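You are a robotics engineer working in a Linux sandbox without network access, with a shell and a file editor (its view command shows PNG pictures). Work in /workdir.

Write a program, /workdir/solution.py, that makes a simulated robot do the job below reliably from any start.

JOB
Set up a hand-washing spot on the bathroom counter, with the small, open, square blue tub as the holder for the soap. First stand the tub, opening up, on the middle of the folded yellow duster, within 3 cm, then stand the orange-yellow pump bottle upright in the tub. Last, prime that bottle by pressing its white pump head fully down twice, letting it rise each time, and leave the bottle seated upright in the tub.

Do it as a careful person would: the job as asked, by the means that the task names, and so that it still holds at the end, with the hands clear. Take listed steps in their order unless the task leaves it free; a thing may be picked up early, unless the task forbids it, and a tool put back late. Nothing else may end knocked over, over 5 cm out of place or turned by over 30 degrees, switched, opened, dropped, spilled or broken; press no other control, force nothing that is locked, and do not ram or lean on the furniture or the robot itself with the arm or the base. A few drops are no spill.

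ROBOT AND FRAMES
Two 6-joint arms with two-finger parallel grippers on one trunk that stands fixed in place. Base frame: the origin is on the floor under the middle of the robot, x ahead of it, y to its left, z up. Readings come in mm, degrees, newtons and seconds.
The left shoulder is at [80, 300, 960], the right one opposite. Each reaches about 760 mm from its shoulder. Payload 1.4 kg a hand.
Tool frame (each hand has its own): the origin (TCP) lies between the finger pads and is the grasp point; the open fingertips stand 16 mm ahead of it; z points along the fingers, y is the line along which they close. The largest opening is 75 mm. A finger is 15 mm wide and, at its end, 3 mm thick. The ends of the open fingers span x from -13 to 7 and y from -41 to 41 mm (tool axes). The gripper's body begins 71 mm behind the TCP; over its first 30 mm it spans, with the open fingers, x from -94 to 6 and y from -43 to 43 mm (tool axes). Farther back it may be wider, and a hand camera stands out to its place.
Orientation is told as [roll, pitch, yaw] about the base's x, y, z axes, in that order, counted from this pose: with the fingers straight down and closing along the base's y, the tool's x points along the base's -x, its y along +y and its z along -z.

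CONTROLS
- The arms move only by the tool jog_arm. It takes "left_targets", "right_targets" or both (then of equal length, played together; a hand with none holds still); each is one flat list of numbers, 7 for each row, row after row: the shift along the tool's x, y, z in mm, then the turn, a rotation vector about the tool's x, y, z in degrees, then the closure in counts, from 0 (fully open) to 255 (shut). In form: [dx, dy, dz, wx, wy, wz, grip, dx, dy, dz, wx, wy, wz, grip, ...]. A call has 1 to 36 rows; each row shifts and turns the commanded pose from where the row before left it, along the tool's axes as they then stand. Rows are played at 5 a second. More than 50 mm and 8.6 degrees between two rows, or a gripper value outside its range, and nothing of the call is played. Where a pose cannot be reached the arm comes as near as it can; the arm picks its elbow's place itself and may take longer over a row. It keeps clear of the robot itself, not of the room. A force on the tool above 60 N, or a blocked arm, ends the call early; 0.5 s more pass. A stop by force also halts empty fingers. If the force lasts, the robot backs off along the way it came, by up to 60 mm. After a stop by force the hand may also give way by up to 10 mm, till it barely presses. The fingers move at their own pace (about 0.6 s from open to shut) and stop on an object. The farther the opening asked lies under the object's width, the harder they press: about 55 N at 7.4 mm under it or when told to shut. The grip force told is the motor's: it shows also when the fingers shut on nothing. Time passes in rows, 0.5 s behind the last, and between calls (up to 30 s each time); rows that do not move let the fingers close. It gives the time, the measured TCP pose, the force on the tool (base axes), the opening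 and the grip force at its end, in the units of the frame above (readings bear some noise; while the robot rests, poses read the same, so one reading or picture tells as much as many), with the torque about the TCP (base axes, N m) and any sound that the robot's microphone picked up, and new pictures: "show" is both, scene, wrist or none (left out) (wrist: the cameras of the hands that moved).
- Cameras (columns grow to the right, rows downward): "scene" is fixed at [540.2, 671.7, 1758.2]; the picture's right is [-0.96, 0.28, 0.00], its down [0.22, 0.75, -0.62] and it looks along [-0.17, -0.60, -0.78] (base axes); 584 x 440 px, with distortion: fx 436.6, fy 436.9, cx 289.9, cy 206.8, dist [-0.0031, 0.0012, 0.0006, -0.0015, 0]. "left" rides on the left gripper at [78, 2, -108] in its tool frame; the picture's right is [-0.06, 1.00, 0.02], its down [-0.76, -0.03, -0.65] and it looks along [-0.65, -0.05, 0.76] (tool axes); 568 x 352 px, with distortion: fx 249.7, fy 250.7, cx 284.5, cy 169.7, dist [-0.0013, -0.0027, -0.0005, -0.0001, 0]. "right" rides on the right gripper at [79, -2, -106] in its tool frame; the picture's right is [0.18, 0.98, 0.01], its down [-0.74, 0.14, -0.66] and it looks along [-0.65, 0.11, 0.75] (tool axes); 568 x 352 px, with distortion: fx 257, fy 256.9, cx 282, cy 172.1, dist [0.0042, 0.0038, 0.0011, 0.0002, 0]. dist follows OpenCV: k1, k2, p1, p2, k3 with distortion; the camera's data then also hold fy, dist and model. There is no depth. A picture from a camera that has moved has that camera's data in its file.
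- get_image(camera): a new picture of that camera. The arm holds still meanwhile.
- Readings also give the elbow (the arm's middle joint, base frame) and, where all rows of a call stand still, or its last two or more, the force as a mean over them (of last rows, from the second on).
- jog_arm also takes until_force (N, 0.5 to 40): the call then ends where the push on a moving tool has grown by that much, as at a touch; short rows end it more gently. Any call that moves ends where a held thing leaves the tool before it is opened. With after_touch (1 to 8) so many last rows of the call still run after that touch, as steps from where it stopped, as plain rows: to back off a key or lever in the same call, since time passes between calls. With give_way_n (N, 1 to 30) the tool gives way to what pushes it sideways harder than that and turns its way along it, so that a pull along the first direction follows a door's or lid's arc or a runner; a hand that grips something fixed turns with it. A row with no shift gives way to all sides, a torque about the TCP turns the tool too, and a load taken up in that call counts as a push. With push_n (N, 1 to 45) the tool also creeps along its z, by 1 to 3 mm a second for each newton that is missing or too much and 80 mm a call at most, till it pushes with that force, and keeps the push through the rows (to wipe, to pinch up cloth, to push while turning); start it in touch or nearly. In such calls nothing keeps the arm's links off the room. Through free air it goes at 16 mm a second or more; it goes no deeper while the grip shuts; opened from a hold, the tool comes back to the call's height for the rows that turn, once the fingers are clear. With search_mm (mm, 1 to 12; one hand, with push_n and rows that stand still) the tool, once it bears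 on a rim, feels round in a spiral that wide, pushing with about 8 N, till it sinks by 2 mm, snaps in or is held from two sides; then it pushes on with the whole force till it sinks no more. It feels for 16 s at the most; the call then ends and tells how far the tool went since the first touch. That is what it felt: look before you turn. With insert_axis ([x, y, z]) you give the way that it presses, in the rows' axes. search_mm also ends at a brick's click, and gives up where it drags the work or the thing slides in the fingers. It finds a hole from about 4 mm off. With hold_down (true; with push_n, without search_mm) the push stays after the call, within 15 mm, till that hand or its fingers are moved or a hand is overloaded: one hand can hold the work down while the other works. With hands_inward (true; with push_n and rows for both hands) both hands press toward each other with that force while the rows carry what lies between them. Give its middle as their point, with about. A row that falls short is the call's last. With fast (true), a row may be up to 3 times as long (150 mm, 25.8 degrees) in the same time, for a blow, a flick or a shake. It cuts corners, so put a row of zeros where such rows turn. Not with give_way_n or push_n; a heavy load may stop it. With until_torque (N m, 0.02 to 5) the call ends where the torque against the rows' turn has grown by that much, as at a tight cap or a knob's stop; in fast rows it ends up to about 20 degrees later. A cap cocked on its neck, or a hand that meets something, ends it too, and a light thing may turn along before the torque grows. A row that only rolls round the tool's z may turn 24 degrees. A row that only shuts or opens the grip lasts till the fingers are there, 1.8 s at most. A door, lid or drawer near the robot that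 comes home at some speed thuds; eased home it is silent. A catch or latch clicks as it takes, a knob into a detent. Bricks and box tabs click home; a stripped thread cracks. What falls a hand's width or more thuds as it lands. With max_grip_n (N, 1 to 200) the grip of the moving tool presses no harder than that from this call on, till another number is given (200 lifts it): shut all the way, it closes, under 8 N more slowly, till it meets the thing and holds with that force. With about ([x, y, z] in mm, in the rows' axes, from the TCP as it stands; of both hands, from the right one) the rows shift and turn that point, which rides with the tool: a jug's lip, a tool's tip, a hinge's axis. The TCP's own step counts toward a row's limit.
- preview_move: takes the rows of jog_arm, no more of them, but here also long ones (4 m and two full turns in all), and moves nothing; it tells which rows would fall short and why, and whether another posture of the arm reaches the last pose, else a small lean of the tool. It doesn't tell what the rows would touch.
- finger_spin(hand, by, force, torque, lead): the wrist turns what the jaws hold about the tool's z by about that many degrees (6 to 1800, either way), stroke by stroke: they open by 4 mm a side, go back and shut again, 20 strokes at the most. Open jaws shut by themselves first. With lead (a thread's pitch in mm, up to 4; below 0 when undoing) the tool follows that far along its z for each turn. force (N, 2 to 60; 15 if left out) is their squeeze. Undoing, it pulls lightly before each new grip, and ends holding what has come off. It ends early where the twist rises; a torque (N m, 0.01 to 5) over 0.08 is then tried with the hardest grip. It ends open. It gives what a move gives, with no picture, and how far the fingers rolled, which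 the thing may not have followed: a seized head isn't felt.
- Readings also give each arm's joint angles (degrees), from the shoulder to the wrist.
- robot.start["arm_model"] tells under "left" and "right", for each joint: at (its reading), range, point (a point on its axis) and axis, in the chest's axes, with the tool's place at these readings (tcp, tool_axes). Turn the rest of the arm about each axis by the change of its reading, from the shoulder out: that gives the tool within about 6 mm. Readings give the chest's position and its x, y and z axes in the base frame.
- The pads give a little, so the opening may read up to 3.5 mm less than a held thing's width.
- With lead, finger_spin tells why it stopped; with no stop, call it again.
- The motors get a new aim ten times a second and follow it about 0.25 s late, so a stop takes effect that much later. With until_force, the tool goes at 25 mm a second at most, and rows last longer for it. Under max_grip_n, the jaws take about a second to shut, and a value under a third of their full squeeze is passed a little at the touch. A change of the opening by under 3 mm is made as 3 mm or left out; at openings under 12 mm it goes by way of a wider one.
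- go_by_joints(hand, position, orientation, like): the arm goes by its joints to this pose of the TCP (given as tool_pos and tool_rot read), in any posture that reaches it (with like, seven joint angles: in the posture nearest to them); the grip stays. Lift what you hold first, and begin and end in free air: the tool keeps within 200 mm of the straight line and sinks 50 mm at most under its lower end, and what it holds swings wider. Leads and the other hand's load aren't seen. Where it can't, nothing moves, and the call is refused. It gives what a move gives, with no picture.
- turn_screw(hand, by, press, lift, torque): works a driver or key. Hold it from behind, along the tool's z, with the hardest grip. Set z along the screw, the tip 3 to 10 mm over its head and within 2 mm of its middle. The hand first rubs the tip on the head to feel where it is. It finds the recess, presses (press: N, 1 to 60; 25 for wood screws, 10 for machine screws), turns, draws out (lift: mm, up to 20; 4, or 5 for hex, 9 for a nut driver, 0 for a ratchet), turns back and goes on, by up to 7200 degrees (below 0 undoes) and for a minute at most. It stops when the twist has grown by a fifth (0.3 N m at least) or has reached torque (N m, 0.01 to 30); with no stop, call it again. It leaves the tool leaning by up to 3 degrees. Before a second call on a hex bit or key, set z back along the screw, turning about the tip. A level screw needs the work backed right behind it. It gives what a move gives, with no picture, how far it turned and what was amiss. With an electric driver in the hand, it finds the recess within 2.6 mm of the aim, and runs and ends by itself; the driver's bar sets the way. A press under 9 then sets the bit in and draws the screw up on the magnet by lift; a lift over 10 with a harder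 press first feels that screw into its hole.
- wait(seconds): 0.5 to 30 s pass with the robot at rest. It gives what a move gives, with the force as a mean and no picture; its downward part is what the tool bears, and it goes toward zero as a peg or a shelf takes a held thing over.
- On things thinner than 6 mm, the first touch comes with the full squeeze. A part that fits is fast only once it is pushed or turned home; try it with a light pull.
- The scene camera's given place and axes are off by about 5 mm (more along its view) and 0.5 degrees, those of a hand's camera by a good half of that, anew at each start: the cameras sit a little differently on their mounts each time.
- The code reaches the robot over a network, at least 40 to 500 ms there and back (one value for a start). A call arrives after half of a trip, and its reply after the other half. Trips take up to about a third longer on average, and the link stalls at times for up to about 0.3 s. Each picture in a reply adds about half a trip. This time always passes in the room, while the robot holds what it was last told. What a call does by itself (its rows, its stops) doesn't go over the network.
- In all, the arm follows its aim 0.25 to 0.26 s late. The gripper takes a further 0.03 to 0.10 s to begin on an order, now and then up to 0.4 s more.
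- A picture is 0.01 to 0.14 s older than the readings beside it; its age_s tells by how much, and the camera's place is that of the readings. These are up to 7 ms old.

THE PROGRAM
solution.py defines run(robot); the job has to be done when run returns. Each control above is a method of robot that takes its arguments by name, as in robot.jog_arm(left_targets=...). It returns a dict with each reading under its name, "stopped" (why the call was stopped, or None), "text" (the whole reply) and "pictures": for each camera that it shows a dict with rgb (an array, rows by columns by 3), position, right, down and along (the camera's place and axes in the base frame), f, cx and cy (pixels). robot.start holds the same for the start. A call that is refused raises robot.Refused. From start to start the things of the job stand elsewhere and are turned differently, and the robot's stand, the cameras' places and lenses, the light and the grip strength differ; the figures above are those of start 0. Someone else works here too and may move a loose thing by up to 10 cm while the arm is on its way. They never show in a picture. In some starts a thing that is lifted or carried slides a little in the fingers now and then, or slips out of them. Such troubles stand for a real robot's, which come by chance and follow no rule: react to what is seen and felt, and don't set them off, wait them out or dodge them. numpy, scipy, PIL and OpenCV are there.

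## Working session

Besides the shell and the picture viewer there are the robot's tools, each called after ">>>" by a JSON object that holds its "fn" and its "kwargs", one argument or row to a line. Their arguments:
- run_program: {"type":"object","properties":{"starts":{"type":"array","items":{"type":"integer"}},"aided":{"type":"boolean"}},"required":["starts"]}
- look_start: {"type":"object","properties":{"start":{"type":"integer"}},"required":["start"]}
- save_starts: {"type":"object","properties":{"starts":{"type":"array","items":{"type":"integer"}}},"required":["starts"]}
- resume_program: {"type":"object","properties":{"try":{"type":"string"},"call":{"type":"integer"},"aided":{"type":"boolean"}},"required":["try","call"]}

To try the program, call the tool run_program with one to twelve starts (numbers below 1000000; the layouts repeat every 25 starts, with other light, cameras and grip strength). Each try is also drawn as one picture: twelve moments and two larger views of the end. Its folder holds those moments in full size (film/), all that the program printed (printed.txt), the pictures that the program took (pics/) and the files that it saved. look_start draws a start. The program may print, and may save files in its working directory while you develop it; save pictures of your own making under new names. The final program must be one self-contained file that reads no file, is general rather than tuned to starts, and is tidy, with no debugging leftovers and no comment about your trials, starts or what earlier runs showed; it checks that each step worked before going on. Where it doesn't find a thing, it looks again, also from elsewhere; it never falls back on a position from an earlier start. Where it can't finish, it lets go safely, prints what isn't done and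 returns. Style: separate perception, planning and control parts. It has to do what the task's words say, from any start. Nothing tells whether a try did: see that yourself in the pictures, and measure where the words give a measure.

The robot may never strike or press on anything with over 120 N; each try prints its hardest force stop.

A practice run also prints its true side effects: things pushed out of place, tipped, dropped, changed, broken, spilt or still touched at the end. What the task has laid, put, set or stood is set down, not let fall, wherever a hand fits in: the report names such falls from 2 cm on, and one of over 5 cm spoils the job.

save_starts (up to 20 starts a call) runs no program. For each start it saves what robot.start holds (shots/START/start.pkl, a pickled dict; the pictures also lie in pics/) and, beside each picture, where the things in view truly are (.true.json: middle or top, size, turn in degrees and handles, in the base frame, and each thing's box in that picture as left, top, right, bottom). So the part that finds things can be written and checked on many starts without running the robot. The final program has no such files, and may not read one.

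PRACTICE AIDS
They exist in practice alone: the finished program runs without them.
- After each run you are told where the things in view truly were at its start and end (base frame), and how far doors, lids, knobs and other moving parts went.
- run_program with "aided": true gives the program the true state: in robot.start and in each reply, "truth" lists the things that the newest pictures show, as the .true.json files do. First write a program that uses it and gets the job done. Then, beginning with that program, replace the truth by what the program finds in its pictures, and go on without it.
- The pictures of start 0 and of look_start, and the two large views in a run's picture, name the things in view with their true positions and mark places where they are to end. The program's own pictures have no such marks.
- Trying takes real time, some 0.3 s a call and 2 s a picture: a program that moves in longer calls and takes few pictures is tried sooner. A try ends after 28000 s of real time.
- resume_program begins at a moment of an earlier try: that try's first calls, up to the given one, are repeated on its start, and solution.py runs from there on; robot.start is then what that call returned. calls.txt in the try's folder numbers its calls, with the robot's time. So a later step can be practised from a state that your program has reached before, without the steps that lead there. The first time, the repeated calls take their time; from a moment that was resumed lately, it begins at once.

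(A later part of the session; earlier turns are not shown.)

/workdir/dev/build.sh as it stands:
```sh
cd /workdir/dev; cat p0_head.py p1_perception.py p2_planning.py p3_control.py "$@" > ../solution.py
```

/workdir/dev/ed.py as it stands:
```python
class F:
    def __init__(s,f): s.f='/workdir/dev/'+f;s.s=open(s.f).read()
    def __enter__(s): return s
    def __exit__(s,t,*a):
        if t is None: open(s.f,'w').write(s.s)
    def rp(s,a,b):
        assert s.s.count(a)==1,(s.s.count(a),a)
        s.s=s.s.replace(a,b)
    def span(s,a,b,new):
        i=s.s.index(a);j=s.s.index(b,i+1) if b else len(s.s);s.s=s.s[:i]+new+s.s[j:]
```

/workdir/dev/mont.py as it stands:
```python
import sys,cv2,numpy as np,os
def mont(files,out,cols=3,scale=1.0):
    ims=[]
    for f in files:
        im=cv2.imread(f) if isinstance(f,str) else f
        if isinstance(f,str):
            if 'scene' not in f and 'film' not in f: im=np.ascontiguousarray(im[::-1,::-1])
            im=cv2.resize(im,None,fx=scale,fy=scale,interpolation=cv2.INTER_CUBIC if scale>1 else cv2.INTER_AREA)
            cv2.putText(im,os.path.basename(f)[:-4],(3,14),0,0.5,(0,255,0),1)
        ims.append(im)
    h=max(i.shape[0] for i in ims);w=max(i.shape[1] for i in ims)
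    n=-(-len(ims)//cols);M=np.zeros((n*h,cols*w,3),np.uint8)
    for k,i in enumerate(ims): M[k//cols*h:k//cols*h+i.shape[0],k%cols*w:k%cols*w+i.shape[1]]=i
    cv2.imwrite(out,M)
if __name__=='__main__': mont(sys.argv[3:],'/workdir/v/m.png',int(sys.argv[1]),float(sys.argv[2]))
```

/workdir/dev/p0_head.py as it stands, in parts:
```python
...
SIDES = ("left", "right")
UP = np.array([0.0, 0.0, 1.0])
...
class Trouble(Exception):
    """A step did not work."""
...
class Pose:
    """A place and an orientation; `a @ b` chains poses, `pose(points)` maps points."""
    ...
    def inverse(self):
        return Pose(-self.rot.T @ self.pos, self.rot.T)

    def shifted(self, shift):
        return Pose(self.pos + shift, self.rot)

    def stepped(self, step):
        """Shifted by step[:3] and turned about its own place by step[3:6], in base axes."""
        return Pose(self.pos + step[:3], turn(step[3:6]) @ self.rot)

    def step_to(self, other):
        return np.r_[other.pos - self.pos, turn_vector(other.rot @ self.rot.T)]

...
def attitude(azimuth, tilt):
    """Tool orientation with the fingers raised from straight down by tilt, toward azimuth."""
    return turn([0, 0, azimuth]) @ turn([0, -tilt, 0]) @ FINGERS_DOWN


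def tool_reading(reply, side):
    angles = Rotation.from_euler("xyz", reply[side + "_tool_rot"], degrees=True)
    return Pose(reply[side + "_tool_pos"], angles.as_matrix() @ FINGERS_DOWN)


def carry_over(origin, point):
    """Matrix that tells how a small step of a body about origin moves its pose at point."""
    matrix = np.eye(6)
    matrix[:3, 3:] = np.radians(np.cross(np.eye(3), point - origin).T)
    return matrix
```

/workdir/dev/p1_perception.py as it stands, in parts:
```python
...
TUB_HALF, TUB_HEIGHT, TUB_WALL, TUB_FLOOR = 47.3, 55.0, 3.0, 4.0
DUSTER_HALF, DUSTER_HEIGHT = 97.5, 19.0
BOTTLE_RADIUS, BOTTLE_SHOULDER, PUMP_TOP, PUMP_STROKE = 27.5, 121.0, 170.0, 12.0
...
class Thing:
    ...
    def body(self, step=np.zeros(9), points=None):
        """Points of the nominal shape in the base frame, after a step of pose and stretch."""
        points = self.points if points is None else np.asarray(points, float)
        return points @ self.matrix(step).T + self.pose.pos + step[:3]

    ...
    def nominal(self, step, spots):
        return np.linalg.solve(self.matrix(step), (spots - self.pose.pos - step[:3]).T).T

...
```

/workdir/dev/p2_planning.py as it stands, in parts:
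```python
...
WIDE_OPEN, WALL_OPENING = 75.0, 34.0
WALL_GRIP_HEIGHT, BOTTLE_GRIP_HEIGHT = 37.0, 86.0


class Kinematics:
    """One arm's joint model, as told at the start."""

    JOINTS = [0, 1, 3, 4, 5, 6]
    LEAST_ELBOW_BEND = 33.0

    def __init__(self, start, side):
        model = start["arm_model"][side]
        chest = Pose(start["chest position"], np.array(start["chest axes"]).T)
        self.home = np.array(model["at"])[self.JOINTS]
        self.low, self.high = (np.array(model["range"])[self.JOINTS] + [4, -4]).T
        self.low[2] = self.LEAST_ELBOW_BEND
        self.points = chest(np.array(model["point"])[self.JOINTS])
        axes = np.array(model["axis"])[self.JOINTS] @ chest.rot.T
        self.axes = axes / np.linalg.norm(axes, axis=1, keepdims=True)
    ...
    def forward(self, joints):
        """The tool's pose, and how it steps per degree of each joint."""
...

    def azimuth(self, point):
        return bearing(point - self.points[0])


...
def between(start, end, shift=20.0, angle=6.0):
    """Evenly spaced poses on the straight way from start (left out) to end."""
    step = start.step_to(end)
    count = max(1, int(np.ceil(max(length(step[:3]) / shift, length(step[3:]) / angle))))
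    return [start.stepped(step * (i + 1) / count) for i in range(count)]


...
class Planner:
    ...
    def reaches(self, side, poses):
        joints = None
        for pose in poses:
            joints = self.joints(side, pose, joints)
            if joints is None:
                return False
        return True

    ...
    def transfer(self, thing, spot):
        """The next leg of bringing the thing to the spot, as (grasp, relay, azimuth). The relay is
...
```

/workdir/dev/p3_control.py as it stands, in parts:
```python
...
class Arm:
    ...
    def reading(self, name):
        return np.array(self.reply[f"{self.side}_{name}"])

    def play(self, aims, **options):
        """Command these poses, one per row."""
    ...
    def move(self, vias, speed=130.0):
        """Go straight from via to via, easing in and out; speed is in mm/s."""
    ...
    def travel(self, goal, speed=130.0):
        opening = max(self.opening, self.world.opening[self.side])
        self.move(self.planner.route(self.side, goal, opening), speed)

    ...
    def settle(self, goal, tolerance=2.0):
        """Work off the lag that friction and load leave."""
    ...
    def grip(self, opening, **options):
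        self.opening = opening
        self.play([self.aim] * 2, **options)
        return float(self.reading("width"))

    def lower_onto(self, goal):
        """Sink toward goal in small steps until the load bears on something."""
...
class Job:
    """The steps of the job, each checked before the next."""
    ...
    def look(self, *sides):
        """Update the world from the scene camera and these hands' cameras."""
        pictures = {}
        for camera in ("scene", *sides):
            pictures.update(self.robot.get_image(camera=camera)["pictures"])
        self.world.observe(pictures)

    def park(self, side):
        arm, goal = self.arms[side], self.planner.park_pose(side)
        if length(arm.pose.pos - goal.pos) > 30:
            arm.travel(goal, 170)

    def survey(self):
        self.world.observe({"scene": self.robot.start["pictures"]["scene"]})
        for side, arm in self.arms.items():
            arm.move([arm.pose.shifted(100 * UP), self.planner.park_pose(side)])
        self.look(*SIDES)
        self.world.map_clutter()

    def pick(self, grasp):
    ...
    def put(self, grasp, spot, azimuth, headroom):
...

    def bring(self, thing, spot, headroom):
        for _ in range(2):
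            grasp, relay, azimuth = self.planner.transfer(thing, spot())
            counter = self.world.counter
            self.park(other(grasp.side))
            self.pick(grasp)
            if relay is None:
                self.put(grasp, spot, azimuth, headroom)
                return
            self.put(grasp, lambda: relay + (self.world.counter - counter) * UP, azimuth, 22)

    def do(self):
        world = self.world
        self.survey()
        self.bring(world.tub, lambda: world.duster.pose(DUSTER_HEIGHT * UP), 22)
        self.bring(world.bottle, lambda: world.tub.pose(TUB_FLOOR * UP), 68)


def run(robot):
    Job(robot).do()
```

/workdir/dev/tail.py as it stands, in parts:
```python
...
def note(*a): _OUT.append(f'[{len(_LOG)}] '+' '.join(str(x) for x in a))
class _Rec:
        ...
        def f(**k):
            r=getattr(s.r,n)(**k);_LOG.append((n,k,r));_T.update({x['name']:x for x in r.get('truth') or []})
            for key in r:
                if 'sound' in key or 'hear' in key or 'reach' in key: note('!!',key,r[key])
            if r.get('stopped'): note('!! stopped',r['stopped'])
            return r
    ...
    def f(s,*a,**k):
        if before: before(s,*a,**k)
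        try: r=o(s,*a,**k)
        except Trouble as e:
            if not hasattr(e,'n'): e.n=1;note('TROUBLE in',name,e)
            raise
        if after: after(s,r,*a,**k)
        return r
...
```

View /workdir/runs/004_start0/film.png

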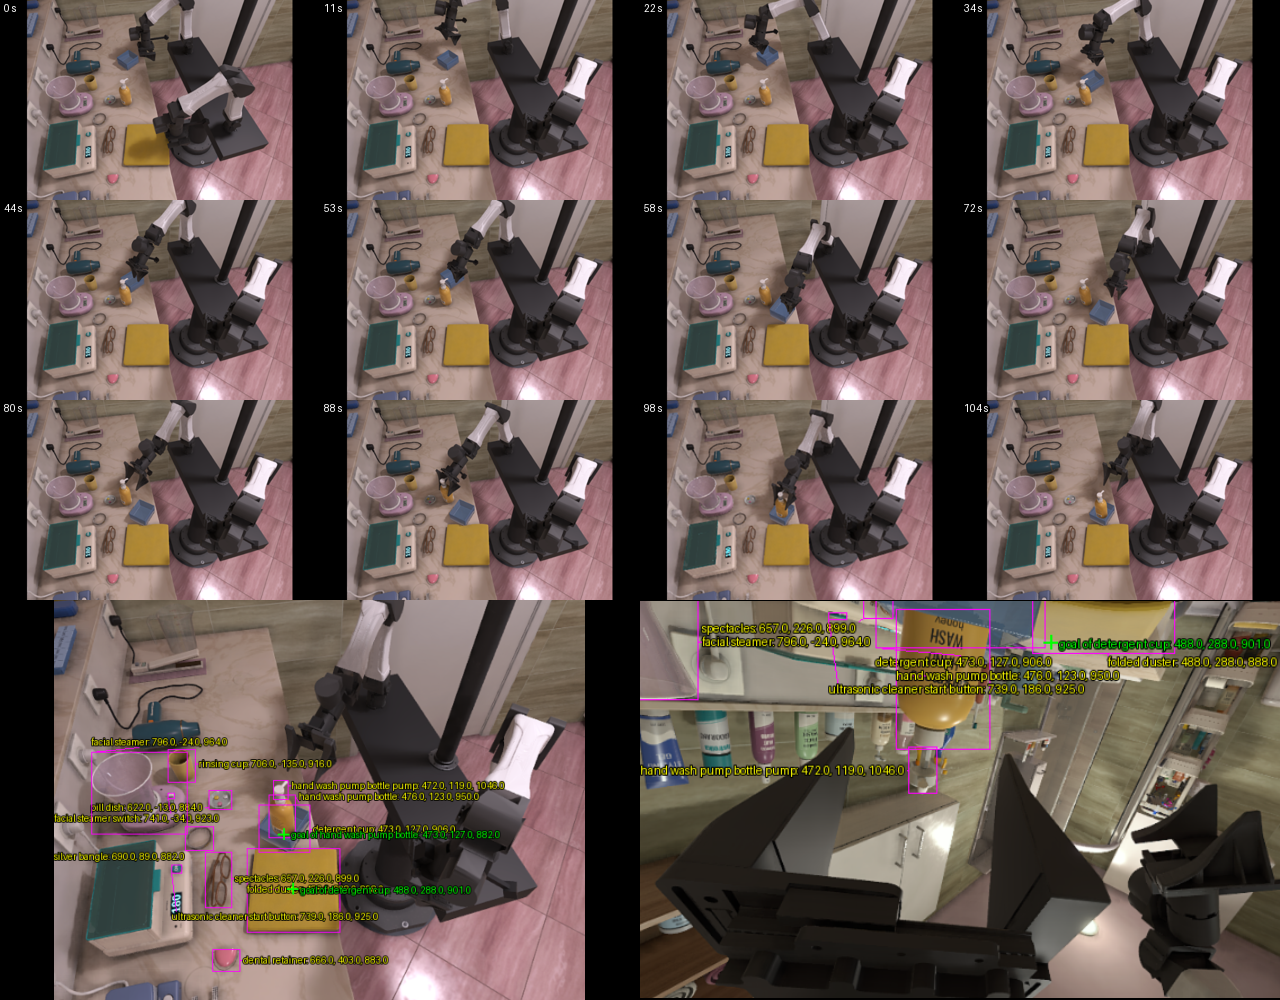

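```bash
cd /workdir/dev; cat > kp.py <<'E'
import pickle,sys
exec(open('p0_head.py').read()+open('p1_perception.py').read()+open('p2_planning.py').read())
np.set_printoptions(precision=2,suppress=True,linewidth=220)
s,L=pickle.load(open(f'../runs/{sys.argv[1]}/log.pkl','rb'));side=sys.argv[2]
K=Kinematics(s,side);K.low[2]=2;K.high+=4;K.low-=4;aim=tool_reading(s,side);D=[];T=[]
for i,(n,k,r) in enumerate(L):
    if n!='jog_arm' or side+'_targets' not in k: continue
    for row in np.reshape(k[side+'_targets'],(-1,7)): aim=aim@Pose().stepped(row)
    q=np.array(r[side+'_joint angles'])[K.JOINTS];qa=K.inverse(aim,q)
    if qa is None: continue
    _,J=K.forward(q);J=J.copy();J[:3]*=180/np.pi/1000
    tau=J.T@np.r_[r[side+'_wrist_force'],r[side+'_ft_torque']]
    D.append(q-qa);T.append(tau)
    if len(sys.argv)>3 and i>=int(sys.argv[3]): print(i,q-qa,tau)
D=np.array(D);T=np.array(T)
for j in range(6):
    A=np.c_[np.radians(D[:,j]),np.ones(len(D))];c=np.linalg.lstsq(A,T[:,j],rcond=None)[0]
    print(j,c,'res',np.std(A@c-T[:,j]).round(3),'spread',D[:,j].std().round(2))
print(L[-5][2]['text'])
E
python kp.py 004_start0 right 88
```

```text
89 [-0.1  -0.49  0.54 -0.23 -0.12 -0.12] [ 0.27  0.15  1.7   0.92 -0.05  0.02]
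92 [-0.08 -0.6   0.18 -0.07 -0.15 -0.41] [ 0.   -0.75  0.17  0.2   0.   -0.07]
93 [ 0.02 -0.63 -0.09  0.34  0.16 -0.3 ] [ 0.16 -0.83 -0.2  -0.05 -0.06 -0.03]
94 [ 0.02 -0.63 -0.1   0.04 -0.04 -0.3 ] [-0.27 -0.44  0.06  0.13  0.08 -0.03]
95 [-0.07  2.07  1.29  2.31 -0.14 -0.02] [ 0.    2.72  0.89  0.07  0.01 -0.01]
98 [-0.3   0.26  0.74  3.33 -0.24  0.06] [-0.73  0.98  1.15  0.66  0.18 -0.09]
102 [-0.21  0.43  0.27  3.65  0.03  0.18] [-0.03  0.35 -0.73 -0.52 -0.   -0.09]
106 [-0.15  0.31  0.36  3.81  0.06  0.23] [ 0.31  0.28  0.42  0.26 -0.05  0.01]
107 [-0.14  0.34  0.38  3.86  0.07  0.23] [-0.26  0.74  0.77  0.41  0.11  0.  ]
108 [-0.12  0.32  0.42  3.74  0.09  0.24] [-0.27  0.43  0.6   0.36  0.12 -0.  ]
109 [-0.18  0.21  0.43  3.74  0.13  0.25] [-0.18 -0.11 -0.14 -0.02  0.08  0.01]
110 [-0.19  0.01  0.13  3.54  0.12  0.25] [ 0.19 -0.55 -1.26 -0.59 -0.07  0.05]
111 [-0.09 -0.14 -0.    3.22  0.11  0.25] [ 0.12 -0.03 -0.    0.04 -0.    0.03]
112 [-0.09 -0.2   0.05  1.43  0.22  0.25] [-0.23 -0.18  0.56  0.4   0.06  0.01]
113 [-0.03  0.7  -0.29 -0.7   0.08  0.05] [-0.18  0.11 -0.8  -0.43  0.05 -0.01]
0 [62.42  0.05] res 0.279 spread 0.15
1 [38.13 -0.33] res 1.12 spread 0.58
2 [111.27  -0.71] res 1.378 spread 0.54
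3 [10.87 -0.37] res 1.226 spread 1.32
4 [-5.21  0.  ] res 0.105 spread 0.24
5 [6.63 0.01] res 0.049 spread 0.25
time_s: 100.7
left_tool_pos: [249.5, 430.3, 1046.1]
left_tool_rot: [-0.5, -29.3, -24.7]
left_wrist_force: [-0.1, -1.1, -2.2]
left_mean force: [0.61, -1.38, -1.68]
left_ft_torque: [0.05, 0.04, 0.03]
left_width: 74.9
left_grasp_force: 0.1
left_joint angles: [-44.7, -14.0, 0.0, 101.8, 81.5, 62.6, -66.9]
left_elbow: [29.1, 269.1, 1216.0]
right_tool_pos: [483.2, 129.3, 974.5]
right_tool_rot: [-14.3, -70.9, 60.7]
right_wrist_force: [-1.8, -2.4, 0.5]
right_mean force: [-1.81, -2.2, 0.37]
right_ft_torque: [-0.09, 0.13, 0.01]
right_width: 74.5
right_grasp_force: 0.0
right_joint angles: [45.8, 30.7, 0.0, 95.1, -17.4, 90.3, -4.8]
right_elbow: [168.2, -189.2, 1187.0]
right joints allow a turn about the tool's z of: [120.0, -110.0]
chest position: [-0.1, -0.0, 960.0]
chest axes: [[1.0, 0.0, 0.0], [0.0, 1.0, 0.0], [0.0, 0.0, 1.0]]
```

```bash
cd /workdir/dev; cat > e.py <<'E'
from ed import F
with F('p2_planning.py') as f:
    f.rp('''WALL_GRIP_HEIGHT, BOTTLE_GRIP_HEIGHT = 37.0, 86.0
''','''WALL_GRIP_HEIGHT, BOTTLE_GRIP_HEIGHT = 37.0, 86.0
FINGERTIP = np.array([6.5, 0.0, 16.0])
HARDEST_PRESS = 48.0
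''')
    f.rp('''    LEAST_ELBOW_BEND = 33.0
''','''    LEAST_ELBOW_BEND = 33.0
    STIFFNESS = np.array([80, 80, 80, 10, 10, 10]) * 1000 * np.radians(1) ** 2  # N mm per square degree
''')
    f.rp('''    def azimuth(self, point):
''','''    def wound_up(self, joints, force, point):
        """The joint command with which the arm, held at these angles, pushes with force at a tool point."""
        tool, jacobian = self.forward(joints)
        return joints + force @ (carry_over(tool.pos, tool(point)) @ jacobian)[:3] / self.STIFFNESS

    def allows(self, joints):
        return bool(np.all((joints > self.low) & (joints < self.high)))

    def azimuth(self, point):
''')
    f.s+='''
    def press_pose(self, side, tilt):
        """Tool pose with the shut fingertips on the middle of the pump head."""
        head = self.world.bottle.body(points=PUMP_TOP * UP)
        rotation = attitude(self.arms[side].azimuth(head), tilt)
        return Pose(head - rotation @ FINGERTIP, rotation)

    def presser(self):
        """Side and tilt of the steepest, hence stiffest, hand that can press the pump at full force."""
        for tilt, side in itertools.product(range(30, 76, 3), SIDES):
            arm, pose = self.arms[side], self.press_pose(side, tilt)
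            joints = self.joints(side, pose)
            if (joints is not None and self.reaches(side, [pose.shifted(40 * UP)])
                    and arm.allows(arm.wound_up(joints, -HARDEST_PRESS * UP, FINGERTIP))):
                return side, tilt
        raise Trouble("no hand reaches the pump")


'''
with F('p3_control.py') as f:
    f.span("    def bring(self",None,'''    def bring(self, thing, spot, headroom):
        for _ in range(2):
            for side in SIDES:
                self.park(side)
            self.look(*SIDES)
            grasp, relay, azimuth = self.planner.transfer(thing, spot())
            counter = self.world.counter
            self.pick(grasp)
            if relay is None:
                self.put(grasp, spot, azimuth, headroom)
                return
            self.put(grasp, lambda: relay + (self.world.counter - counter) * UP, azimuth, 22)

    def prime(self):
        for side in SIDES:
            self.park(side)
        self.look(*SIDES)
        side, tilt = self.planner.presser()
        note('presser',side,tilt)
        arm = self.arms[side]
        K = self.planner.arms[side]
        arm.travel(self.planner.press_pose(side, tilt).shifted(32 * UP))
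        arm.grip(0)
        self.look(*SIDES)
        arm.settle(self.planner.press_pose(side, tilt).shifted(14 * UP), 3)
        self.look(*SIDES)
        arm.lower_onto(self.planner.press_pose(side, tilt))
        self.look(*SIDES)
        touch = self.world.told[side]
        for F in list(range(0, 46, 4))+[30,20,10,0]:
            told = self.world.told[side]
            pose = touch.shifted((told(FINGERTIP) - touch(FINGERTIP))[2] * UP)
            aim = K.forward(K.wound_up(K.inverse(pose), -F * UP, FINGERTIP))[0]
            arm.play(between(arm.aim, aim, 10, 3) + [aim])
            self.look(side)
            b = self.world.bottle
            note('F', F, 'tip', self.world.told[side](FINGERTIP) - touch(FINGERTIP), 'rot', touch.step_to(self.world.told[side])[3:], 'vis', b.nominal(np.zeros(9), arm.pose(FINGERTIP)), 'f', arm.reading('wrist_force'), 'now', _T['hand wash pump bottle pump']['now'], _T['hand wash pump bottle']['centre'], _T['hand wash pump bottle']['tilt'], 'aim', aim.pos - touch.pos)
        arm.move([arm.pose.shifted(30 * UP)], 60)
        self.look(*SIDES)

    def do(self):
        world = self.world
        self.survey()
        self.bring(world.tub, lambda: world.duster.pose(DUSTER_HEIGHT * UP), 22)
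        self.bring(world.bottle, lambda: world.tub.pose(TUB_FLOOR * UP), 68)
        self.prime()


def run(robot):
    Job(robot).do()
''')
E
python e.py; sh build.sh tail.py
```

```text
(no output)
```

>>> {"fn": "run_program", "kwargs": {
  "starts": [0,4],
  "aided": true
}}

```text
start 0: the program ran to its end; ended at 45 s after 46 calls; force stops 0; side effects: none; picture: runs/005_start0/film.png
truly, at the start (base frame, mm): detergent cup middle [473.0, -276.0, 906.0], turned 122.0 degrees; folded duster middle [488.0, 288.0, 888.0]; hand wash pump bottle middle [537.0, 19.0, 946.0], turned -59.0 degrees; hand wash pump bottle pump middle [532.0, 16.0, 1042.0], slid to -0.0 (shut 0.0, open 12.0); spectacles middle [657.0, 226.0, 899.0], turned -107.0 degrees; dental retainer middle [666.0, 403.0, 883.0], turned -12.0 degrees; counter top right drawer middle [579.0, -560.0, 709.0], slid to 0.0 (shut 0.0, open 391.0); tablet middle [631.0, -24.0, 884.0], turned 93.0 degrees; pill dish middle [622.0, -13.0, 884.0], turned -15.0 degrees; rinsing cup middle [706.0, -135.0, 916.0], turned -50.0 degrees; silver bangle middle [690.0, 89.0, 882.0], turned -4.0 degrees; tablet middle [625.0, -1.0, 884.0], turned -15.0 degrees; ultrasonic cleaner start button middle [739.0, 186.0, 925.0], slid to -0.0 (shut 0.0, open 3.0)
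truly, at the end (base frame, mm): detergent cup middle [475.0, -157.0, 906.0], turned 116.0 degrees; folded duster middle [488.0, 288.0, 888.0]; hand wash pump bottle middle [537.0, 19.0, 946.0], turned -59.0 degrees; washer cup top [475.0, -157.0, 882.0], turned 116.0 degrees; hand wash pump bottle pump middle [532.0, 16.0, 1042.0], slid to -0.0 (shut 0.0, open 12.0); pill dish middle [622.0, -13.0, 884.0], turned -15.0 degrees; rinsing cup middle [706.0, -135.0, 916.0], turned -50.0 degrees; silver bangle middle [690.0, 89.0, 882.0], turned -4.0 degrees; facial steamer switch middle [741.0, -34.0, 923.0], slid to 0.0 (shut 0.0, open 12.0); spectacles middle [657.0, 226.0, 899.0], turned -107.0 degrees; facial steamer middle [796.0, -24.0, 964.0], turned -94.0 degrees; ultrasonic cleaner start button middle [739.0, 186.0, 925.0], slid to -0.0 (shut 0.0, open 3.0); bath brush middle [228.0, -793.0, 1358.0], turned 176.0 degrees
truly, parts that move: hand wash pump bottle pump slides from 0 (shut) to 12 (open) mm: -0 at the start, -0 to -0 on the way, -0 at the end; counter top right drawer slides from 0 (shut) to 391 (open) mm: 0 at the start, 0 to 0 on the way, 0 at the end; ultrasonic cleaner start button slides from 0 (shut) to 3 (open) mm: -0 at the start, -0 to -0 on the way, -0 at the end; hair dryer switch slides from 0 (shut) to 18 (open) mm: 0 at the start, 0 to 0 on the way, 0 at the end; straightener jaw turns from 0 (shut) to 10 (open) degrees: -0 at the start, -0 to -0 on the way, -0 at the end; facial steamer switch slides from 0 (shut) to 12 (open) mm: 0 at the start, 0 to 0 on the way, 0 at the end
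CRASH .py", line 1098, in bring
    self.pick(grasp)
    ~~~~~~~~~^^^^^^^
  File "solution.py", line 1164, in f
    try: r=o(s,*a,**k)
           ~^^^^^^^^^^
  File "solution.py", line 1064, in pick
    raise Trouble(f"the {thing.name} is not where it was")
<run_path>.Trouble: the tub is not where it was

start 4: the program ran to its end; ended at 140 s after 145 calls; force stops 0; side effects: hand wash pump bottle pump is still touched; picture: runs/005_start4/film.png
truly, at the start (base frame, mm): detergent cup middle [506.0, -136.0, 908.0], turned -7.0 degrees; folded duster middle [495.0, 153.0, 891.0]; hand wash pump bottle middle [490.0, -37.0, 949.0], turned 57.0 degrees; washer cup top [506.0, -136.0, 885.0], turned -7.0 degrees; hand wash pump bottle pump middle [494.0, -40.0, 1045.0], slid to -0.0 (shut 0.0, open 12.0); spectacles middle [670.0, 245.0, 902.0], turned -92.0 degrees; rinsing cup middle [664.0, -173.0, 919.0], turned -2.0 degrees; dental retainer middle [686.0, 390.0, 886.0], turned -2.0 degrees; tablet middle [640.0, -71.0, 887.0], turned -69.0 degrees; tablet middle [635.0, -46.0, 887.0], turned 39.0 degrees; pill dish middle [643.0, -56.0, 886.0], turned 39.0 degrees; counter top right drawer middle [592.0, -553.0, 712.0], slid to 0.0 (shut 0.0, open 391.0); silver bangle middle [679.0, 99.0, 885.0], turned -2.0 degrees; tablet middle [657.0, -54.0, 887.0], turned 147.0 degrees; ultrasonic cleaner start button middle [725.0, 197.0, 928.0], slid to -0.0 (shut 0.0, open 3.0); counter left door middle [439.0, 233.0, 469.0], turned to 0.0 degrees (shut 0.0, open 105.0)
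truly, at the end (base frame, mm): detergent cup middle [497.0, 153.0, 920.0], turned 35.0 degrees; folded duster middle [495.0, 153.0, 889.0]; hand wash pump bottle middle [492.0, 150.0, 964.0], turned 74.0 degrees; washer cup top [497.0, 153.0, 896.0], turned 35.0 degrees; hand wash pump bottle pump middle [497.0, 148.0, 1059.0], slid to 0.4 (shut 0.0, open 12.0); spectacles middle [670.0, 245.0, 902.0], turned -92.0 degrees; silver bangle middle [679.0, 99.0, 885.0], turned -2.0 degrees; ultrasonic cleaner start button middle [725.0, 197.0, 928.0], slid to -0.0 (shut 0.0, open 3.0); tablet middle [635.0, -46.0, 887.0], turned 39.0 degrees; pill dish middle [643.0, -56.0, 886.0], turned 39.0 degrees; tablet middle [657.0, -54.0, 887.0], turned 147.0 degrees; tablet middle [640.0, -71.0, 887.0], turned -69.0 degrees; facial steamer switch middle [735.0, -22.0, 925.0], slid to 0.0 (shut 0.0, open 12.0); ultrasonic cleaner lid middle [814.0, 249.0, 990.0], turned to -0.0 degrees (shut 0.0, open 98.0); ultrasonic cleaner middle [789.0, 250.0, 933.0], turned -92.0 degrees; facial steamer middle [789.0, -10.0, 966.0], turned -92.0 degrees
truly, parts that move: hand wash pump bottle pump slides from 0 (shut) to 12 (open) mm: -0 at the start, -0 to 12 on the way, 0.4 at the end; counter top right drawer slides from 0 (shut) to 391 (open) mm: 0 at the start, 0 to 0 on the way, 0 at the end; ultrasonic cleaner start button slides from 0 (shut) to 3 (open) mm: -0 at the start, -0 to -0 on the way, -0 at the end; counter left door turns from 0 (shut) to 105 (open) degrees: 0 at the start, 0 to 0 on the way, 0 at the end; facial steamer switch slides from 0 (shut) to 12 (open) mm: 0 at the start, 0 to 0 on the way, 0 at the end; ultrasonic cleaner lid turns from 0 (shut) to 98 (open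) degrees: -0 at the start, -0 to -0 on the way, -0 at the end
CRASH 
  File "solution.py", line 970, in play
    raise Trouble(f"the {self.side} hand stopped: {self.reply['stopped'] or 'out of reach'}")
<run_path>.Trouble: the left hand stopped: stopped in row 4 (left hand): the arm was blocked (hand on something outside); the commanded pose is now the measured one
```

```bash
cd /workdir; grep -v '^ ' runs/005_start0/notes.txt | tail -22 | cut -c1-200; echo; grep -v '^ ' runs/005_start4/notes.txt | grep -A200 -m1 '\] put' | grep -v 'settle\|move \|grip ' | cut -c1-220
```

```text
[25]   move r [ 494.3 -135.   954.1] lag [-0.5 -1.3 -0.1] f [-7.3 -3.3 -3.2] w 2.1  t 25.5
[28]   see z881 | d lrs [488 291 891] l0.1 e[0 3 3] L | t lrs [476 -96 944] l0.4 e[-3  1  5] L1 | b rs  [535  23 949] l0.2 e[-2  4  3] L0
[34]   lower_onto r [ 495.5 -133.9  920.8] lag [ 0.7 -1.3 11.3] f [6.2 1.8 8.1] w 2.1 0.3 t 31.4
[35]   grip r [ 496.2 -133.8  918. ] lag [ 1.4 -1.2  8.5] f [1.1 0.1 2.3] w 34.3 34.3 t 32.6
[36]   move r [ 436.8 -162.9  990.3] lag [ 3.4  1.8 -2.7] f [3.9 2.  1.5] w 34.3  t 35.4
[39]   see z882 | d lrs [487 291 892] l0.1 e[-1  3  4] L | t lrs [477 -95 910] l0.0 e[-2  2  4] L0 | b rs  [535  23 949] l0.2 e[-2  4  3] L0
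[39] park
[39] park
[40]   move r [ 249.2 -428.4 1048.1] lag [-0.8  1.6 -2. ] f [-1.5  5.5 -3.6] w 34.3  t 39.3
[43]   loosen tub
[43]   see z882 | d lrs [487 291 892] l0.1 e[-1  3  4] L | t lrs [475 -87 910] l0.0 e[-4 10  4] L0 | b rs  [535  23 949] l0.2 e[-2  4  3] L0
[43] transfer tub left -56 35 -1 None -1
[43] pick
[44]   move l [395.3 -54.4 996.3] lag [-0.2  1.5  2.5] f [-5.4  4.7 -3.2] w 74.9  t 44.3
[46]   loosen tub
[46]   loosen tub
[46]   see z883 | d s   [486 291 893] l0.1 e[-2  3  5] L | t ls  [ 473 -192  911] l0.0 e[ -2 -35   5] L0 | b s   [534  23 950] l0.2 e[-3  4  4] L0
[46] TROUBLE in pick the tub is not where it was
[46] Traceback (most recent call last):
<run_path>.Trouble: the tub is not where it was

[46] cpu 3.0796472130000003

[28] put
[28]   route [[380.0, -182.0, 946.0], [403.0, 115.0, 965.0], [523.0, 115.0, 965.0]]
[32]   see z875 | d lrs [494 152 885] l0.1 e[-1 -1 -6] L | t lr  [490 154 954] l1.3 e[-1  0 -4] L1 | b ls  [490 -37 942] l0.1 e[ 0  0 -7] L0
[38]   see z875 | d lrs [494 152 885] l0.2 e[-1 -1 -6] L | t lr  [495 153 944] l0.3 e[-2  1 -4] L1 | b ls  [490 -37 942] l0.1 e[ 0  0 -7] L0
[45]   lower_onto r [525.6 116.2 929.4] lag [3.4 2.8 6.5] f [5.1 4.8 2.9] w 2.1 -1.2 t 46.5
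[50]   see z875 | d lrs [494 151 885] l0.2 e[-1 -2 -6] L | t lr  [495 154 922] l1.7 e[-2  2 -5] L2 | b ls  [490 -37 942] l0.1 e[ 0  0 -7] L0
[50] park
[50] park
[50]   route [[441.0, 71.0, 998.0], [250.0, -430.0, 1050.0]]
[54]   see z875 | d lrs [494 151 885] l0.2 e[-1 -2 -6] L | t lrs [495 153 922] l2.1 e[-2  1 -5] L2 | b lrs [490 -37 942] l0.1 e[ 0  0 -7] L0
[54] transfer bottle left -38 69 0 None -19
[54] pick
[54]   route [[322.0, 234.0, 1086.0], [400.0, 34.0, 985.0]]
[57]   see z874 | d s   [496 150 884] l0.2 e[ 1 -3 -7] L | t ls  [496 151 921] l2.0 e[-1 -1 -6] L2 | b ls  [492 -37 941] l0.1 e[ 2  0 -8] L0
[61]   see z874 | d s   [496 149 884] l0.2 e[ 1 -4 -7] L | t l   [496 151 921] l2.1 e[-1 -1 -6] L2 | b ls  [492 -37 941] l0.1 e[ 2  0 -8] L0
[65]   see z874 | d     [496 149 884] l0.2 e[ 1 -4 -7] L | t s   [496 151 921] l2.1 e[-1 -1 -6] L2 | b ls  [492 -38 941] l0.1 e[ 2 -1 -8] L0
[70]   see z874 | d s   [496 149 884] l0.2 e[ 1 -4 -7] L | t s   [497 151 921] l2.1 e[ 0 -1 -6] L2 | b ls  [483 -30 950] l5.9 e[ 2  0 -6] L6
[70] put
[70]   route [[490.0, 61.0, 1085.0], [497.0, 152.0, 1063.0]]
[74]   loosen tub
[74]   see z874 | d rs  [496 150 884] l0.2 e[ 1 -3 -7] L | t rs  [495 153 921] l2.1 e[-2  1 -6] L2 | b lr  [ 487  154 1022] l5.2 e[ 3 -1 -8] L5
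[79]   see z874 | d rs  [496 149 884] l0.2 e[ 1 -4 -7] L | t rs  [495 151 921] l2.2 e[-2 -1 -6] L2 | b lrs [ 495  155 1034] l0.4 e[ 3  0 -9] L1
[87]   see z874 | d rs  [496 149 884] l0.2 e[ 1 -4 -7] L | t rs  [496 151 921] l2.3 e[-1 -1 -6] L2 | b lrs [ 495  152 1035] l0.2 e[ 2  0 -9] L0
[93]   lower_onto l [497.9 150.5 980.6] lag [ -8.5   0.7 -12.2] f [ 0.6 -1.   1.3] w 58.8 -3.1 t 94.2
[98]   see z874 | d rs  [496 150 884] l0.2 e[ 1 -3 -6] L | t lrs [496 151 921] l2.3 e[-1 -1 -4] L1 | b lr  [498 146 963] l0.9 e[ 1 -3 -6] L1
[98] prime
[98] park
[98]   route [[322.0, 305.0, 1065.0], [250.0, 430.0, 1050.0]]
[99] park
[102]   see z874 | d lrs [497 149 884] l0.2 e[ 2 -4 -6] L | t lrs [497 151 921] l2.3 e[ 0 -1 -4] L1 | b r   [499 146 963] l0.6 e[ 2 -3 -6] L1
[102] presser left 48
[107]   see z874 | d rs  [497 149 884] l0.3 e[ 2 -4 -6] L | t rs  [497 150 921] l2.3 e[ 0 -2 -4] L1 | b lr  [499 146 963] l0.4 e[ 2 -3 -6] L1
[114]   see z874 | d rs  [497 149 884] l0.3 e[ 2 -4 -6] L | t rs  [497 150 921] l2.4 e[ 0 -2 -4] L1 | b lr  [499 145 963] l0.3 e[ 2 -4 -6] L1
[120]   lower_onto l [ 494.4  148.5 1079.8] lag [ 3.9 -3.3  6.2] f [ 3.8 -1.6  3.3] w 0.0 0.9 t 120.6
[123]   see z874 | d rs  [497 149 884] l0.3 e[ 2 -4 -6] L | t rs  [497 150 920] l2.4 e[-1 -2 -3] L1 | b lr  [499 145 962] l0.3 e[ 2 -4 -6] L1
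[126]   see z874 | d s   [497 149 884] l0.3 e[ 2 -4 -6] L | t s   [497 150 920] l2.4 e[-1 -2 -3] L1 | b l   [499 145 962] l0.4 e[ 2 -4 -6] L1
[126] F 0 tip [ 0.4 -0.7  0.4] rot [-0.1 -0.2 -0.1] vis [  4.6  -1.4 172.8] f [-1.  -0.4  0.2] now -0.0 [497.0, 149.0, 968.0] 1 aim [-0.1 -0.  -0.1]
[129]   see z874 | d s   [497 149 884] l0.3 e[ 2 -4 -6] L | t s   [496 150 920] l2.4 e[-2 -3 -1] L1 | b     [498 145 962] l0.4 e[ 1 -5 -4] L1
[129] F 4 tip [-2.3  0.7 -2.3] rot [0.4 0.6 0. ] vis [  2.3   0.9 170. ] f [-1.1  0.6  3.2] now -0.0 [497.0, 150.0, 966.0] 1 aim [-12.6   4.5 -25.6]
[132]   see z874 | d s   [497 149 884] l0.3 e[ 2 -4 -5] L | t s   [496 150 920] l2.4 e[-1 -3  0] L0 | b     [498 145 962] l0.4 e[ 1 -6 -2] L0
[132] F 8 tip [-0.5  0.7 -8.1] rot [0.5 0.6 0.2] vis [  4.    0.1 164.2] f [-1.6 -0.8  5.6] now 2.9 [497.0, 151.0, 964.0] 0 aim [-27.1   9.5 -52.3]
[135]   see z874 | d s   [497 149 884] l0.3 e[ 2 -4 -5] L | t s   [496 150 920] l2.4 e[-1 -3  1] L0 | b     [498 145 962] l0.4 e[ 1 -6 -2] L0
[135] F 12 tip [ -1.4   0.1 -12.6] rot [0.5 0.7 0.2] vis [  3.1  -0.1 159.6] f [ 1.6  0.1 11.7] now 5.1 [497.0, 151.0, 964.0] 0 aim [-43.9  15.2 -79.9]
[138]   see z874 | d s   [497 149 884] l0.3 e[ 2 -4 -5] L | t s   [496 150 921] l2.4 e[-1 -3  2] L0 | b     [498 145 962] l0.4 e[ 1 -6 -1] L0
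[138] F 16 tip [ -1.6   0.4 -17.1] rot [0.7 0.7 0.1] vis [  2.9   0.2 155.1] f [-2.2 -0.2 12.6] now 7.9 [497.0, 151.0, 963.0] 0 aim [ -62.3   21.3 -103.8]
[141]   see z874 | d s   [497 149 884] l0.3 e[ 2 -4 -5] L | t     [496 150 921] l2.4 e[-1 -3  3] L0 | b     [498 145 963] l0.4 e[ 1 -6  0] L0
[141] F 20 tip [ -1.6   0.6 -25.1] rot [1.  1.  0.1] vis [  2.9   0.3 147. ] f [ 0.3 -0.1 17.9] now 10.2 [497.0, 151.0, 963.0] 0 aim [ -82.1   27.8 -125.2]
[144]   see z874 | d s   [497 149 884] l0.3 e[ 2 -4 -5] L | t     [496 150 921] l2.4 e[-1 -3  3] L1 | b     [498 145 963] l0.4 e[ 0 -6  0] L1
[144] F 24 tip [  2.1   1.4 -31. ] rot [0.9 0.3 0.3] vis [  6.8  -0.6 141. ] f [ 0.3 -1.2 21.9] now 12.0 [498.0, 151.0, 963.0] 1 aim [-104.1   34.8 -147.5]
[145] !! stopped stopped in row 4 (left hand): the arm was blocked (hand on something outside); the commanded pose is now the measured one
[145] TROUBLE in prime the left hand stopped: stopped in row 4 (left hand): the arm was blocked (hand on something outside); the commanded pose is now the measured one
[145] Traceback (most recent call last):
<run_path>.Trouble: the left hand stopped: stopped in row 4 (left hand): the arm was blocked (hand on something outside); the commanded pose is now the measured one

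[145] cpu 7.4143158080000005
```

```bash
cd /workdir/dev; ls ../runs/005_start4/pics | grep png | tail -28 | tr '\n' ' '; tail -30 ../runs/005_start4/calls.txt | cut -c1-100 | head -12; P=../runs/005_start4/pics; python mont.py 3 1.0 $(ls $P/*left.png | tail -9 | sed -n '1p;2p;5p;7p;9p') $(ls $P/*scene.png | tail -1)
```

```text
107_left.png 108_right.png 110_scene.png 111_left.png 112_right.png 116_scene.png 117_left.png 118_right.png 123_scene.png 124_left.png 125_right.png 133_scene.png 134_left.png 135_right.png 137_scene.png 138_left.png 140_scene.png 141_left.png 143_scene.png 144_left.png 146_scene.png 147_left.png 149_scene.png 150_left.png 152_scene.png 153_left.png 155_scene.png 156_left.png 116 117.1 s jog_arm
117 118.0 s jog_arm
118 118.9 s jog_arm
119 119.7 s jog_arm
120 120.6 s jog_arm
121 120.8 s get_image
122 121.1 s get_image
123 121.3 s get_image
124 122.7 s jog_arm
125 122.8 s get_image
126 123.1 s get_image
127 124.8 s jog_arm
```

View /workdir/v/m.png

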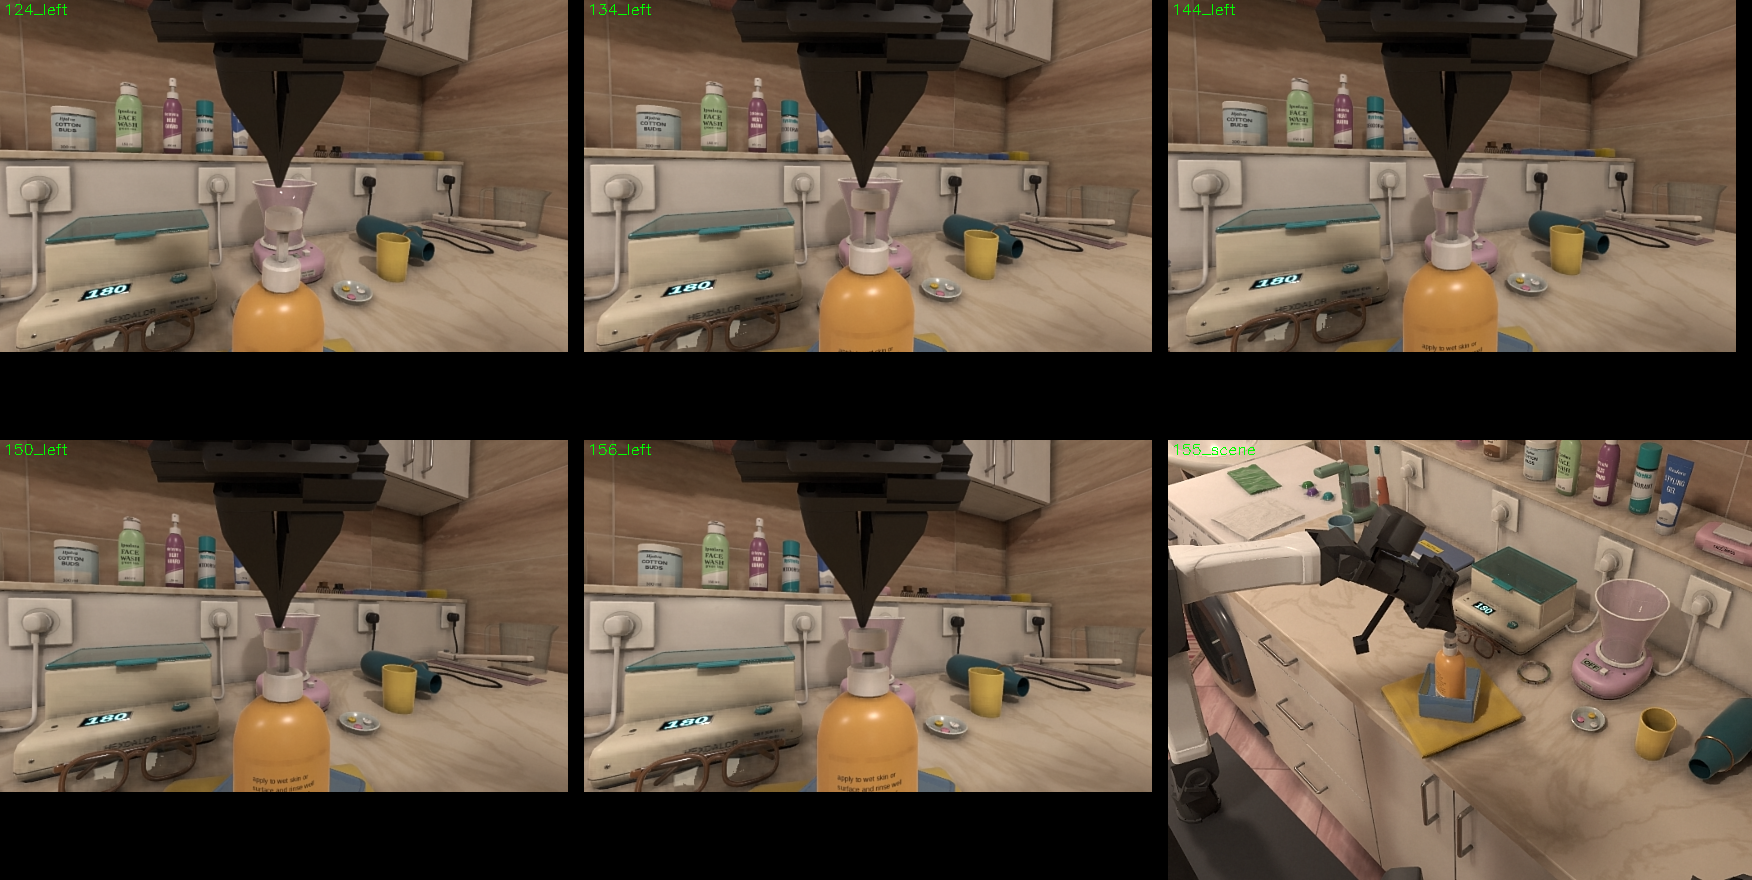

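```bash
cd /workdir/dev; cat > mkx.py <<'E'
import pickle,sys
s,L=pickle.load(open('../runs/005_start4/log.pkl','rb'))
S={k:s[k] for k in('arm_model','chest position','chest axes')}
open('x_tail.py','w').write(f'S={S!r}\n'+'''
np.set_printoptions(precision=1, suppress=True, linewidth=250)
class X:
    def __init__(s,robot):
        s.robot=robot;s.K=Kinematics(S,'left');s.touch=s.aim=tool_reading(robot.start,'left');s.r=robot.start;s.g=255
    def play(s,aims,tag='',**o):
        rows=[];last=s.aim
        for a in aims: rows+=[*Pose().step_to(last.inverse()@a).tolist(),s.g];last=a
        r=s.r=s.robot.jog_arm(left_targets=rows,show='wrist',**o);s.aim=last;s.told=tool_reading(r,'left')
        T={x['name']:x for x in r['truth']};q=np.array(r['left_joint angles'])[s.K.JOINTS];qa=s.K.inverse(s.aim,q)
        b=T.get('hand wash pump bottle',{})
        print(tag,r['time_s'],'tip',s.told(FINGERTIP)-s.touch(FINGERTIP),'rot',s.touch.step_to(s.told)[3:],'f',r['left_wrist_force'],'now',T.get('hand wash pump bottle pump',{}).get('now'),b.get('centre'),b.get('tilt'),'dq',None if qa is None else qa-q,(r['stopped'] or '')[:70])
        if r['stopped']: s.aim=s.told
        return r
    def wound(s,F,dz,pose=None,pt=FINGERTIP): return s.K.forward(s.K.wound_up(s.K.inverse((pose or s.touch).shifted(-dz*UP)),-F*UP,pt))[0]
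'''+open(sys.argv[1]).read())
E
cat > x1.py <<'E'
def run(robot):
    x=X(robot);print(x.K.inverse(x.touch))
    x.play([x.wound(F,min(1.25*F,17+0.6*F)) for F in range(1,37)],'slow36')
    x.play(between(x.aim,x.touch,10,3)+[x.touch]*3,'back')
    x.play([x.wound(F,min(1.25*F,17+0.6*F)) for F in range(5,41,5)],'fast40')
    x.play(between(x.aim,x.touch,10,3)+[x.touch]*3,'back')
    x.play([x.wound(F,min(1.25*F,17+0.6*F)) for F in range(2,21,2)],'to20')
    for n in (26,32,38):
        try: r=x.play([x.aim]*15,f'push{n}',push_n=n,insert_axis=(x.aim.rot.T@-UP).tolist(),hold_down=True);print(r['text'][:r['text'].index('time_s')],r['text'][r['text'].index('chest axes'):])
        except robot.Refused as e: print(e)
E
python mkx.py x1.py; sh build.sh x_tail.py
```

```text
(no output)
```

>>> {"fn": "resume_program", "kwargs": {
  "try": "005_start4",
  "call": 124,
  "aided": true
}}

```text
start 4: the program ran to its end; ended at 156 s after 8 calls; force stops 0; side effects: folded duster is still touched; picture: runs/006_start4/film.png
truly, at the start (base frame, mm): detergent cup middle [506.0, -136.0, 908.0], turned -7.0 degrees; folded duster middle [495.0, 153.0, 891.0]; hand wash pump bottle middle [490.0, -37.0, 949.0], turned 57.0 degrees; washer cup top [506.0, -136.0, 885.0], turned -7.0 degrees; hand wash pump bottle pump middle [494.0, -40.0, 1045.0], slid to -0.0 (shut 0.0, open 12.0); spectacles middle [670.0, 245.0, 902.0], turned -92.0 degrees; rinsing cup middle [664.0, -173.0, 919.0], turned -2.0 degrees; dental retainer middle [686.0, 390.0, 886.0], turned -2.0 degrees; tablet middle [640.0, -71.0, 887.0], turned -69.0 degrees; tablet middle [635.0, -46.0, 887.0], turned 39.0 degrees; pill dish middle [643.0, -56.0, 886.0], turned 39.0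 degrees; counter top right drawer middle [592.0, -553.0, 712.0], slid to 0.0 (shut 0.0, open 391.0); silver bangle middle [679.0, 99.0, 885.0], turned -2.0 degrees; tablet middle [657.0, -54.0, 887.0], turned 147.0 degrees; ultrasonic cleaner start button middle [725.0, 197.0, 928.0], slid to -0.0 (shut 0.0, open 3.0); counter left door middle [439.0, 233.0, 469.0], turned to 0.0 degrees (shut 0.0, open 105.0)
truly, at the end (base frame, mm): detergent cup middle [495.0, 152.0, 921.0], turned 35.0 degrees; folded duster middle [495.0, 153.0, 889.0]; hand wash pump bottle middle [488.0, 147.0, 965.0], turned 78.0 degrees; washer cup top [495.0, 152.0, 897.0], turned 35.0 degrees; hand wash pump bottle pump middle [493.0, 146.0, 1061.0], slid to -0.0 (shut 0.0, open 12.0); spectacles middle [670.0, 245.0, 902.0], turned -92.0 degrees; silver bangle middle [679.0, 99.0, 885.0], turned -2.0 degrees; ultrasonic cleaner start button middle [725.0, 197.0, 928.0], slid to -0.0 (shut 0.0, open 3.0); tablet middle [635.0, -46.0, 887.0], turned 39.0 degrees; dental retainer middle [686.0, 390.0, 886.0], turned -2.0 degrees; pill dish middle [643.0, -56.0, 886.0], turned 39.0 degrees; tablet middle [640.0, -71.0, 887.0], turned -69.0 degrees; tablet middle [657.0, -54.0, 887.0], turned 147.0 degrees; counter left door middle [439.0, 233.0, 469.0], turned to 0.0 degrees (shut 0.0, open 105.0); facial steamer switch middle [735.0, -22.0, 925.0], slid to 0.0 (shut 0.0, open 12.0); ultrasonic cleaner middle [789.0, 250.0, 933.0], turned -92.0 degrees
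truly, parts that move: hand wash pump bottle pump slides from 0 (shut) to 12 (open) mm: -0 at the start, -0 to -0 on the way, -0 at the end; counter top right drawer slides from 0 (shut) to 391 (open) mm: 0 at the start, 0 to 0 on the way, 0 at the end; ultrasonic cleaner start button slides from 0 (shut) to 3 (open) mm: -0 at the start, -0 to -0 on the way, -0 at the end; counter left door turns from 0 (shut) to 105 (open) degrees: 0 at the start, 0 to 0 on the way, 0 at the end; facial steamer switch slides from 0 (shut) to 12 (open) mm: 0 at the start, 0 to 0 on the way, 0 at the end; ultrasonic cleaner lid turns from 0 (shut) to 98 (open) degrees: -0 at the start, -0 to -0 on the way, -0 at the end
[15.3  9.7 83.1 39.3 83.   0.3]
slow36 130.2 tip [26.8 -5.9 -4.6] rot [-2.2 -8.5  0.4] f [-1.5, -0.1, 2.0] now -0.0 [485.0, 147.0, 965.0] 0 dq [ 0.  12.1 11.7 39.2  2.8 -1. ] stopped in row 35 (left hand): the arm was blocked (hand on something 
back 132.2 tip [-21.1   8.9 -23.7] rot [2.9 6.5 0.5] f [-3.3, 0.8, -3.1] now -0.0 [485.0, 147.0, 965.0] 1 dq [-0.2 -0.6 -0.7 -5.7 -1.2  0.3] 
fast40 134.6 tip [-253.    84.1 -183.7] rot [22.  63.2  0.6] f [-0.5, -0.8, 1.3] now -0.0 [488.0, 147.0, 965.0] 0 dq [ 0.   2.8 -5.1 -4.5 -0.8 -0.3] 
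back 141.8 tip [-24.2  11.5 -31.3] rot [3.6 8.5 0.5] f [-2.7, 1.0, -1.9] now -0.0 [488.0, 147.0, 965.0] 0 dq [ 0.  -1.6 -0.1 -7.4 -1.2  0.6] 
to20 144.6 tip [-127.7   45.2 -145.1] rot [12.4 35.1  0.6] f [2.2, -0.3, 1.1] now -0.0 [488.0, 147.0, 965.0] 0 dq [ 0.2  0.8 -2.9 -5.2 -0.9  0.4] 
push26 148.3 tip [-137.8   46.9 -200.9] rot [12.  34.4  0.6] f [-2.1, -0.3, 17.5] now -0.0 [488.0, 147.0, 965.0] 0 dq [  0.2   0.4 -15.6   8.7  -0.7   0.3] 
 chest axes: [[1.0, 0.0, 0.0004], [0.0, 1.0, 0.0001], [-0.0004, -0.0001, 1.0]]
stops so far: 1
push32 152.1 tip [-139.1   46.7 -207.3] rot [10.9 33.   0.5] f [-9.5, 3.4, 35.1] now -0.0 [488.0, 147.0, 965.0] 0 dq [  0.5   1.5 -18.5  12.2   0.    0.3] 
 chest axes: [[1.0, 0.0, 0.0008], [0.0, 1.0, 0.0001], [-0.0008, -0.0001, 1.0]]
stops so far: 1
push38 155.9 tip [-140.6   47.2 -208.6] rot [10.8 33.1  0.6] f [-9.9, 3.6, 41.5] now -0.0 [488.0, 147.0, 965.0] 0 dq [  0.6   1.6 -19.   12.5   0.2   0.3] 
 chest axes: [[1.0, 0.0, 0.0009], [0.0, 1.0, 0.0001], [-0.0009, -0.0001, 1.0]]
stops so far: 1
```

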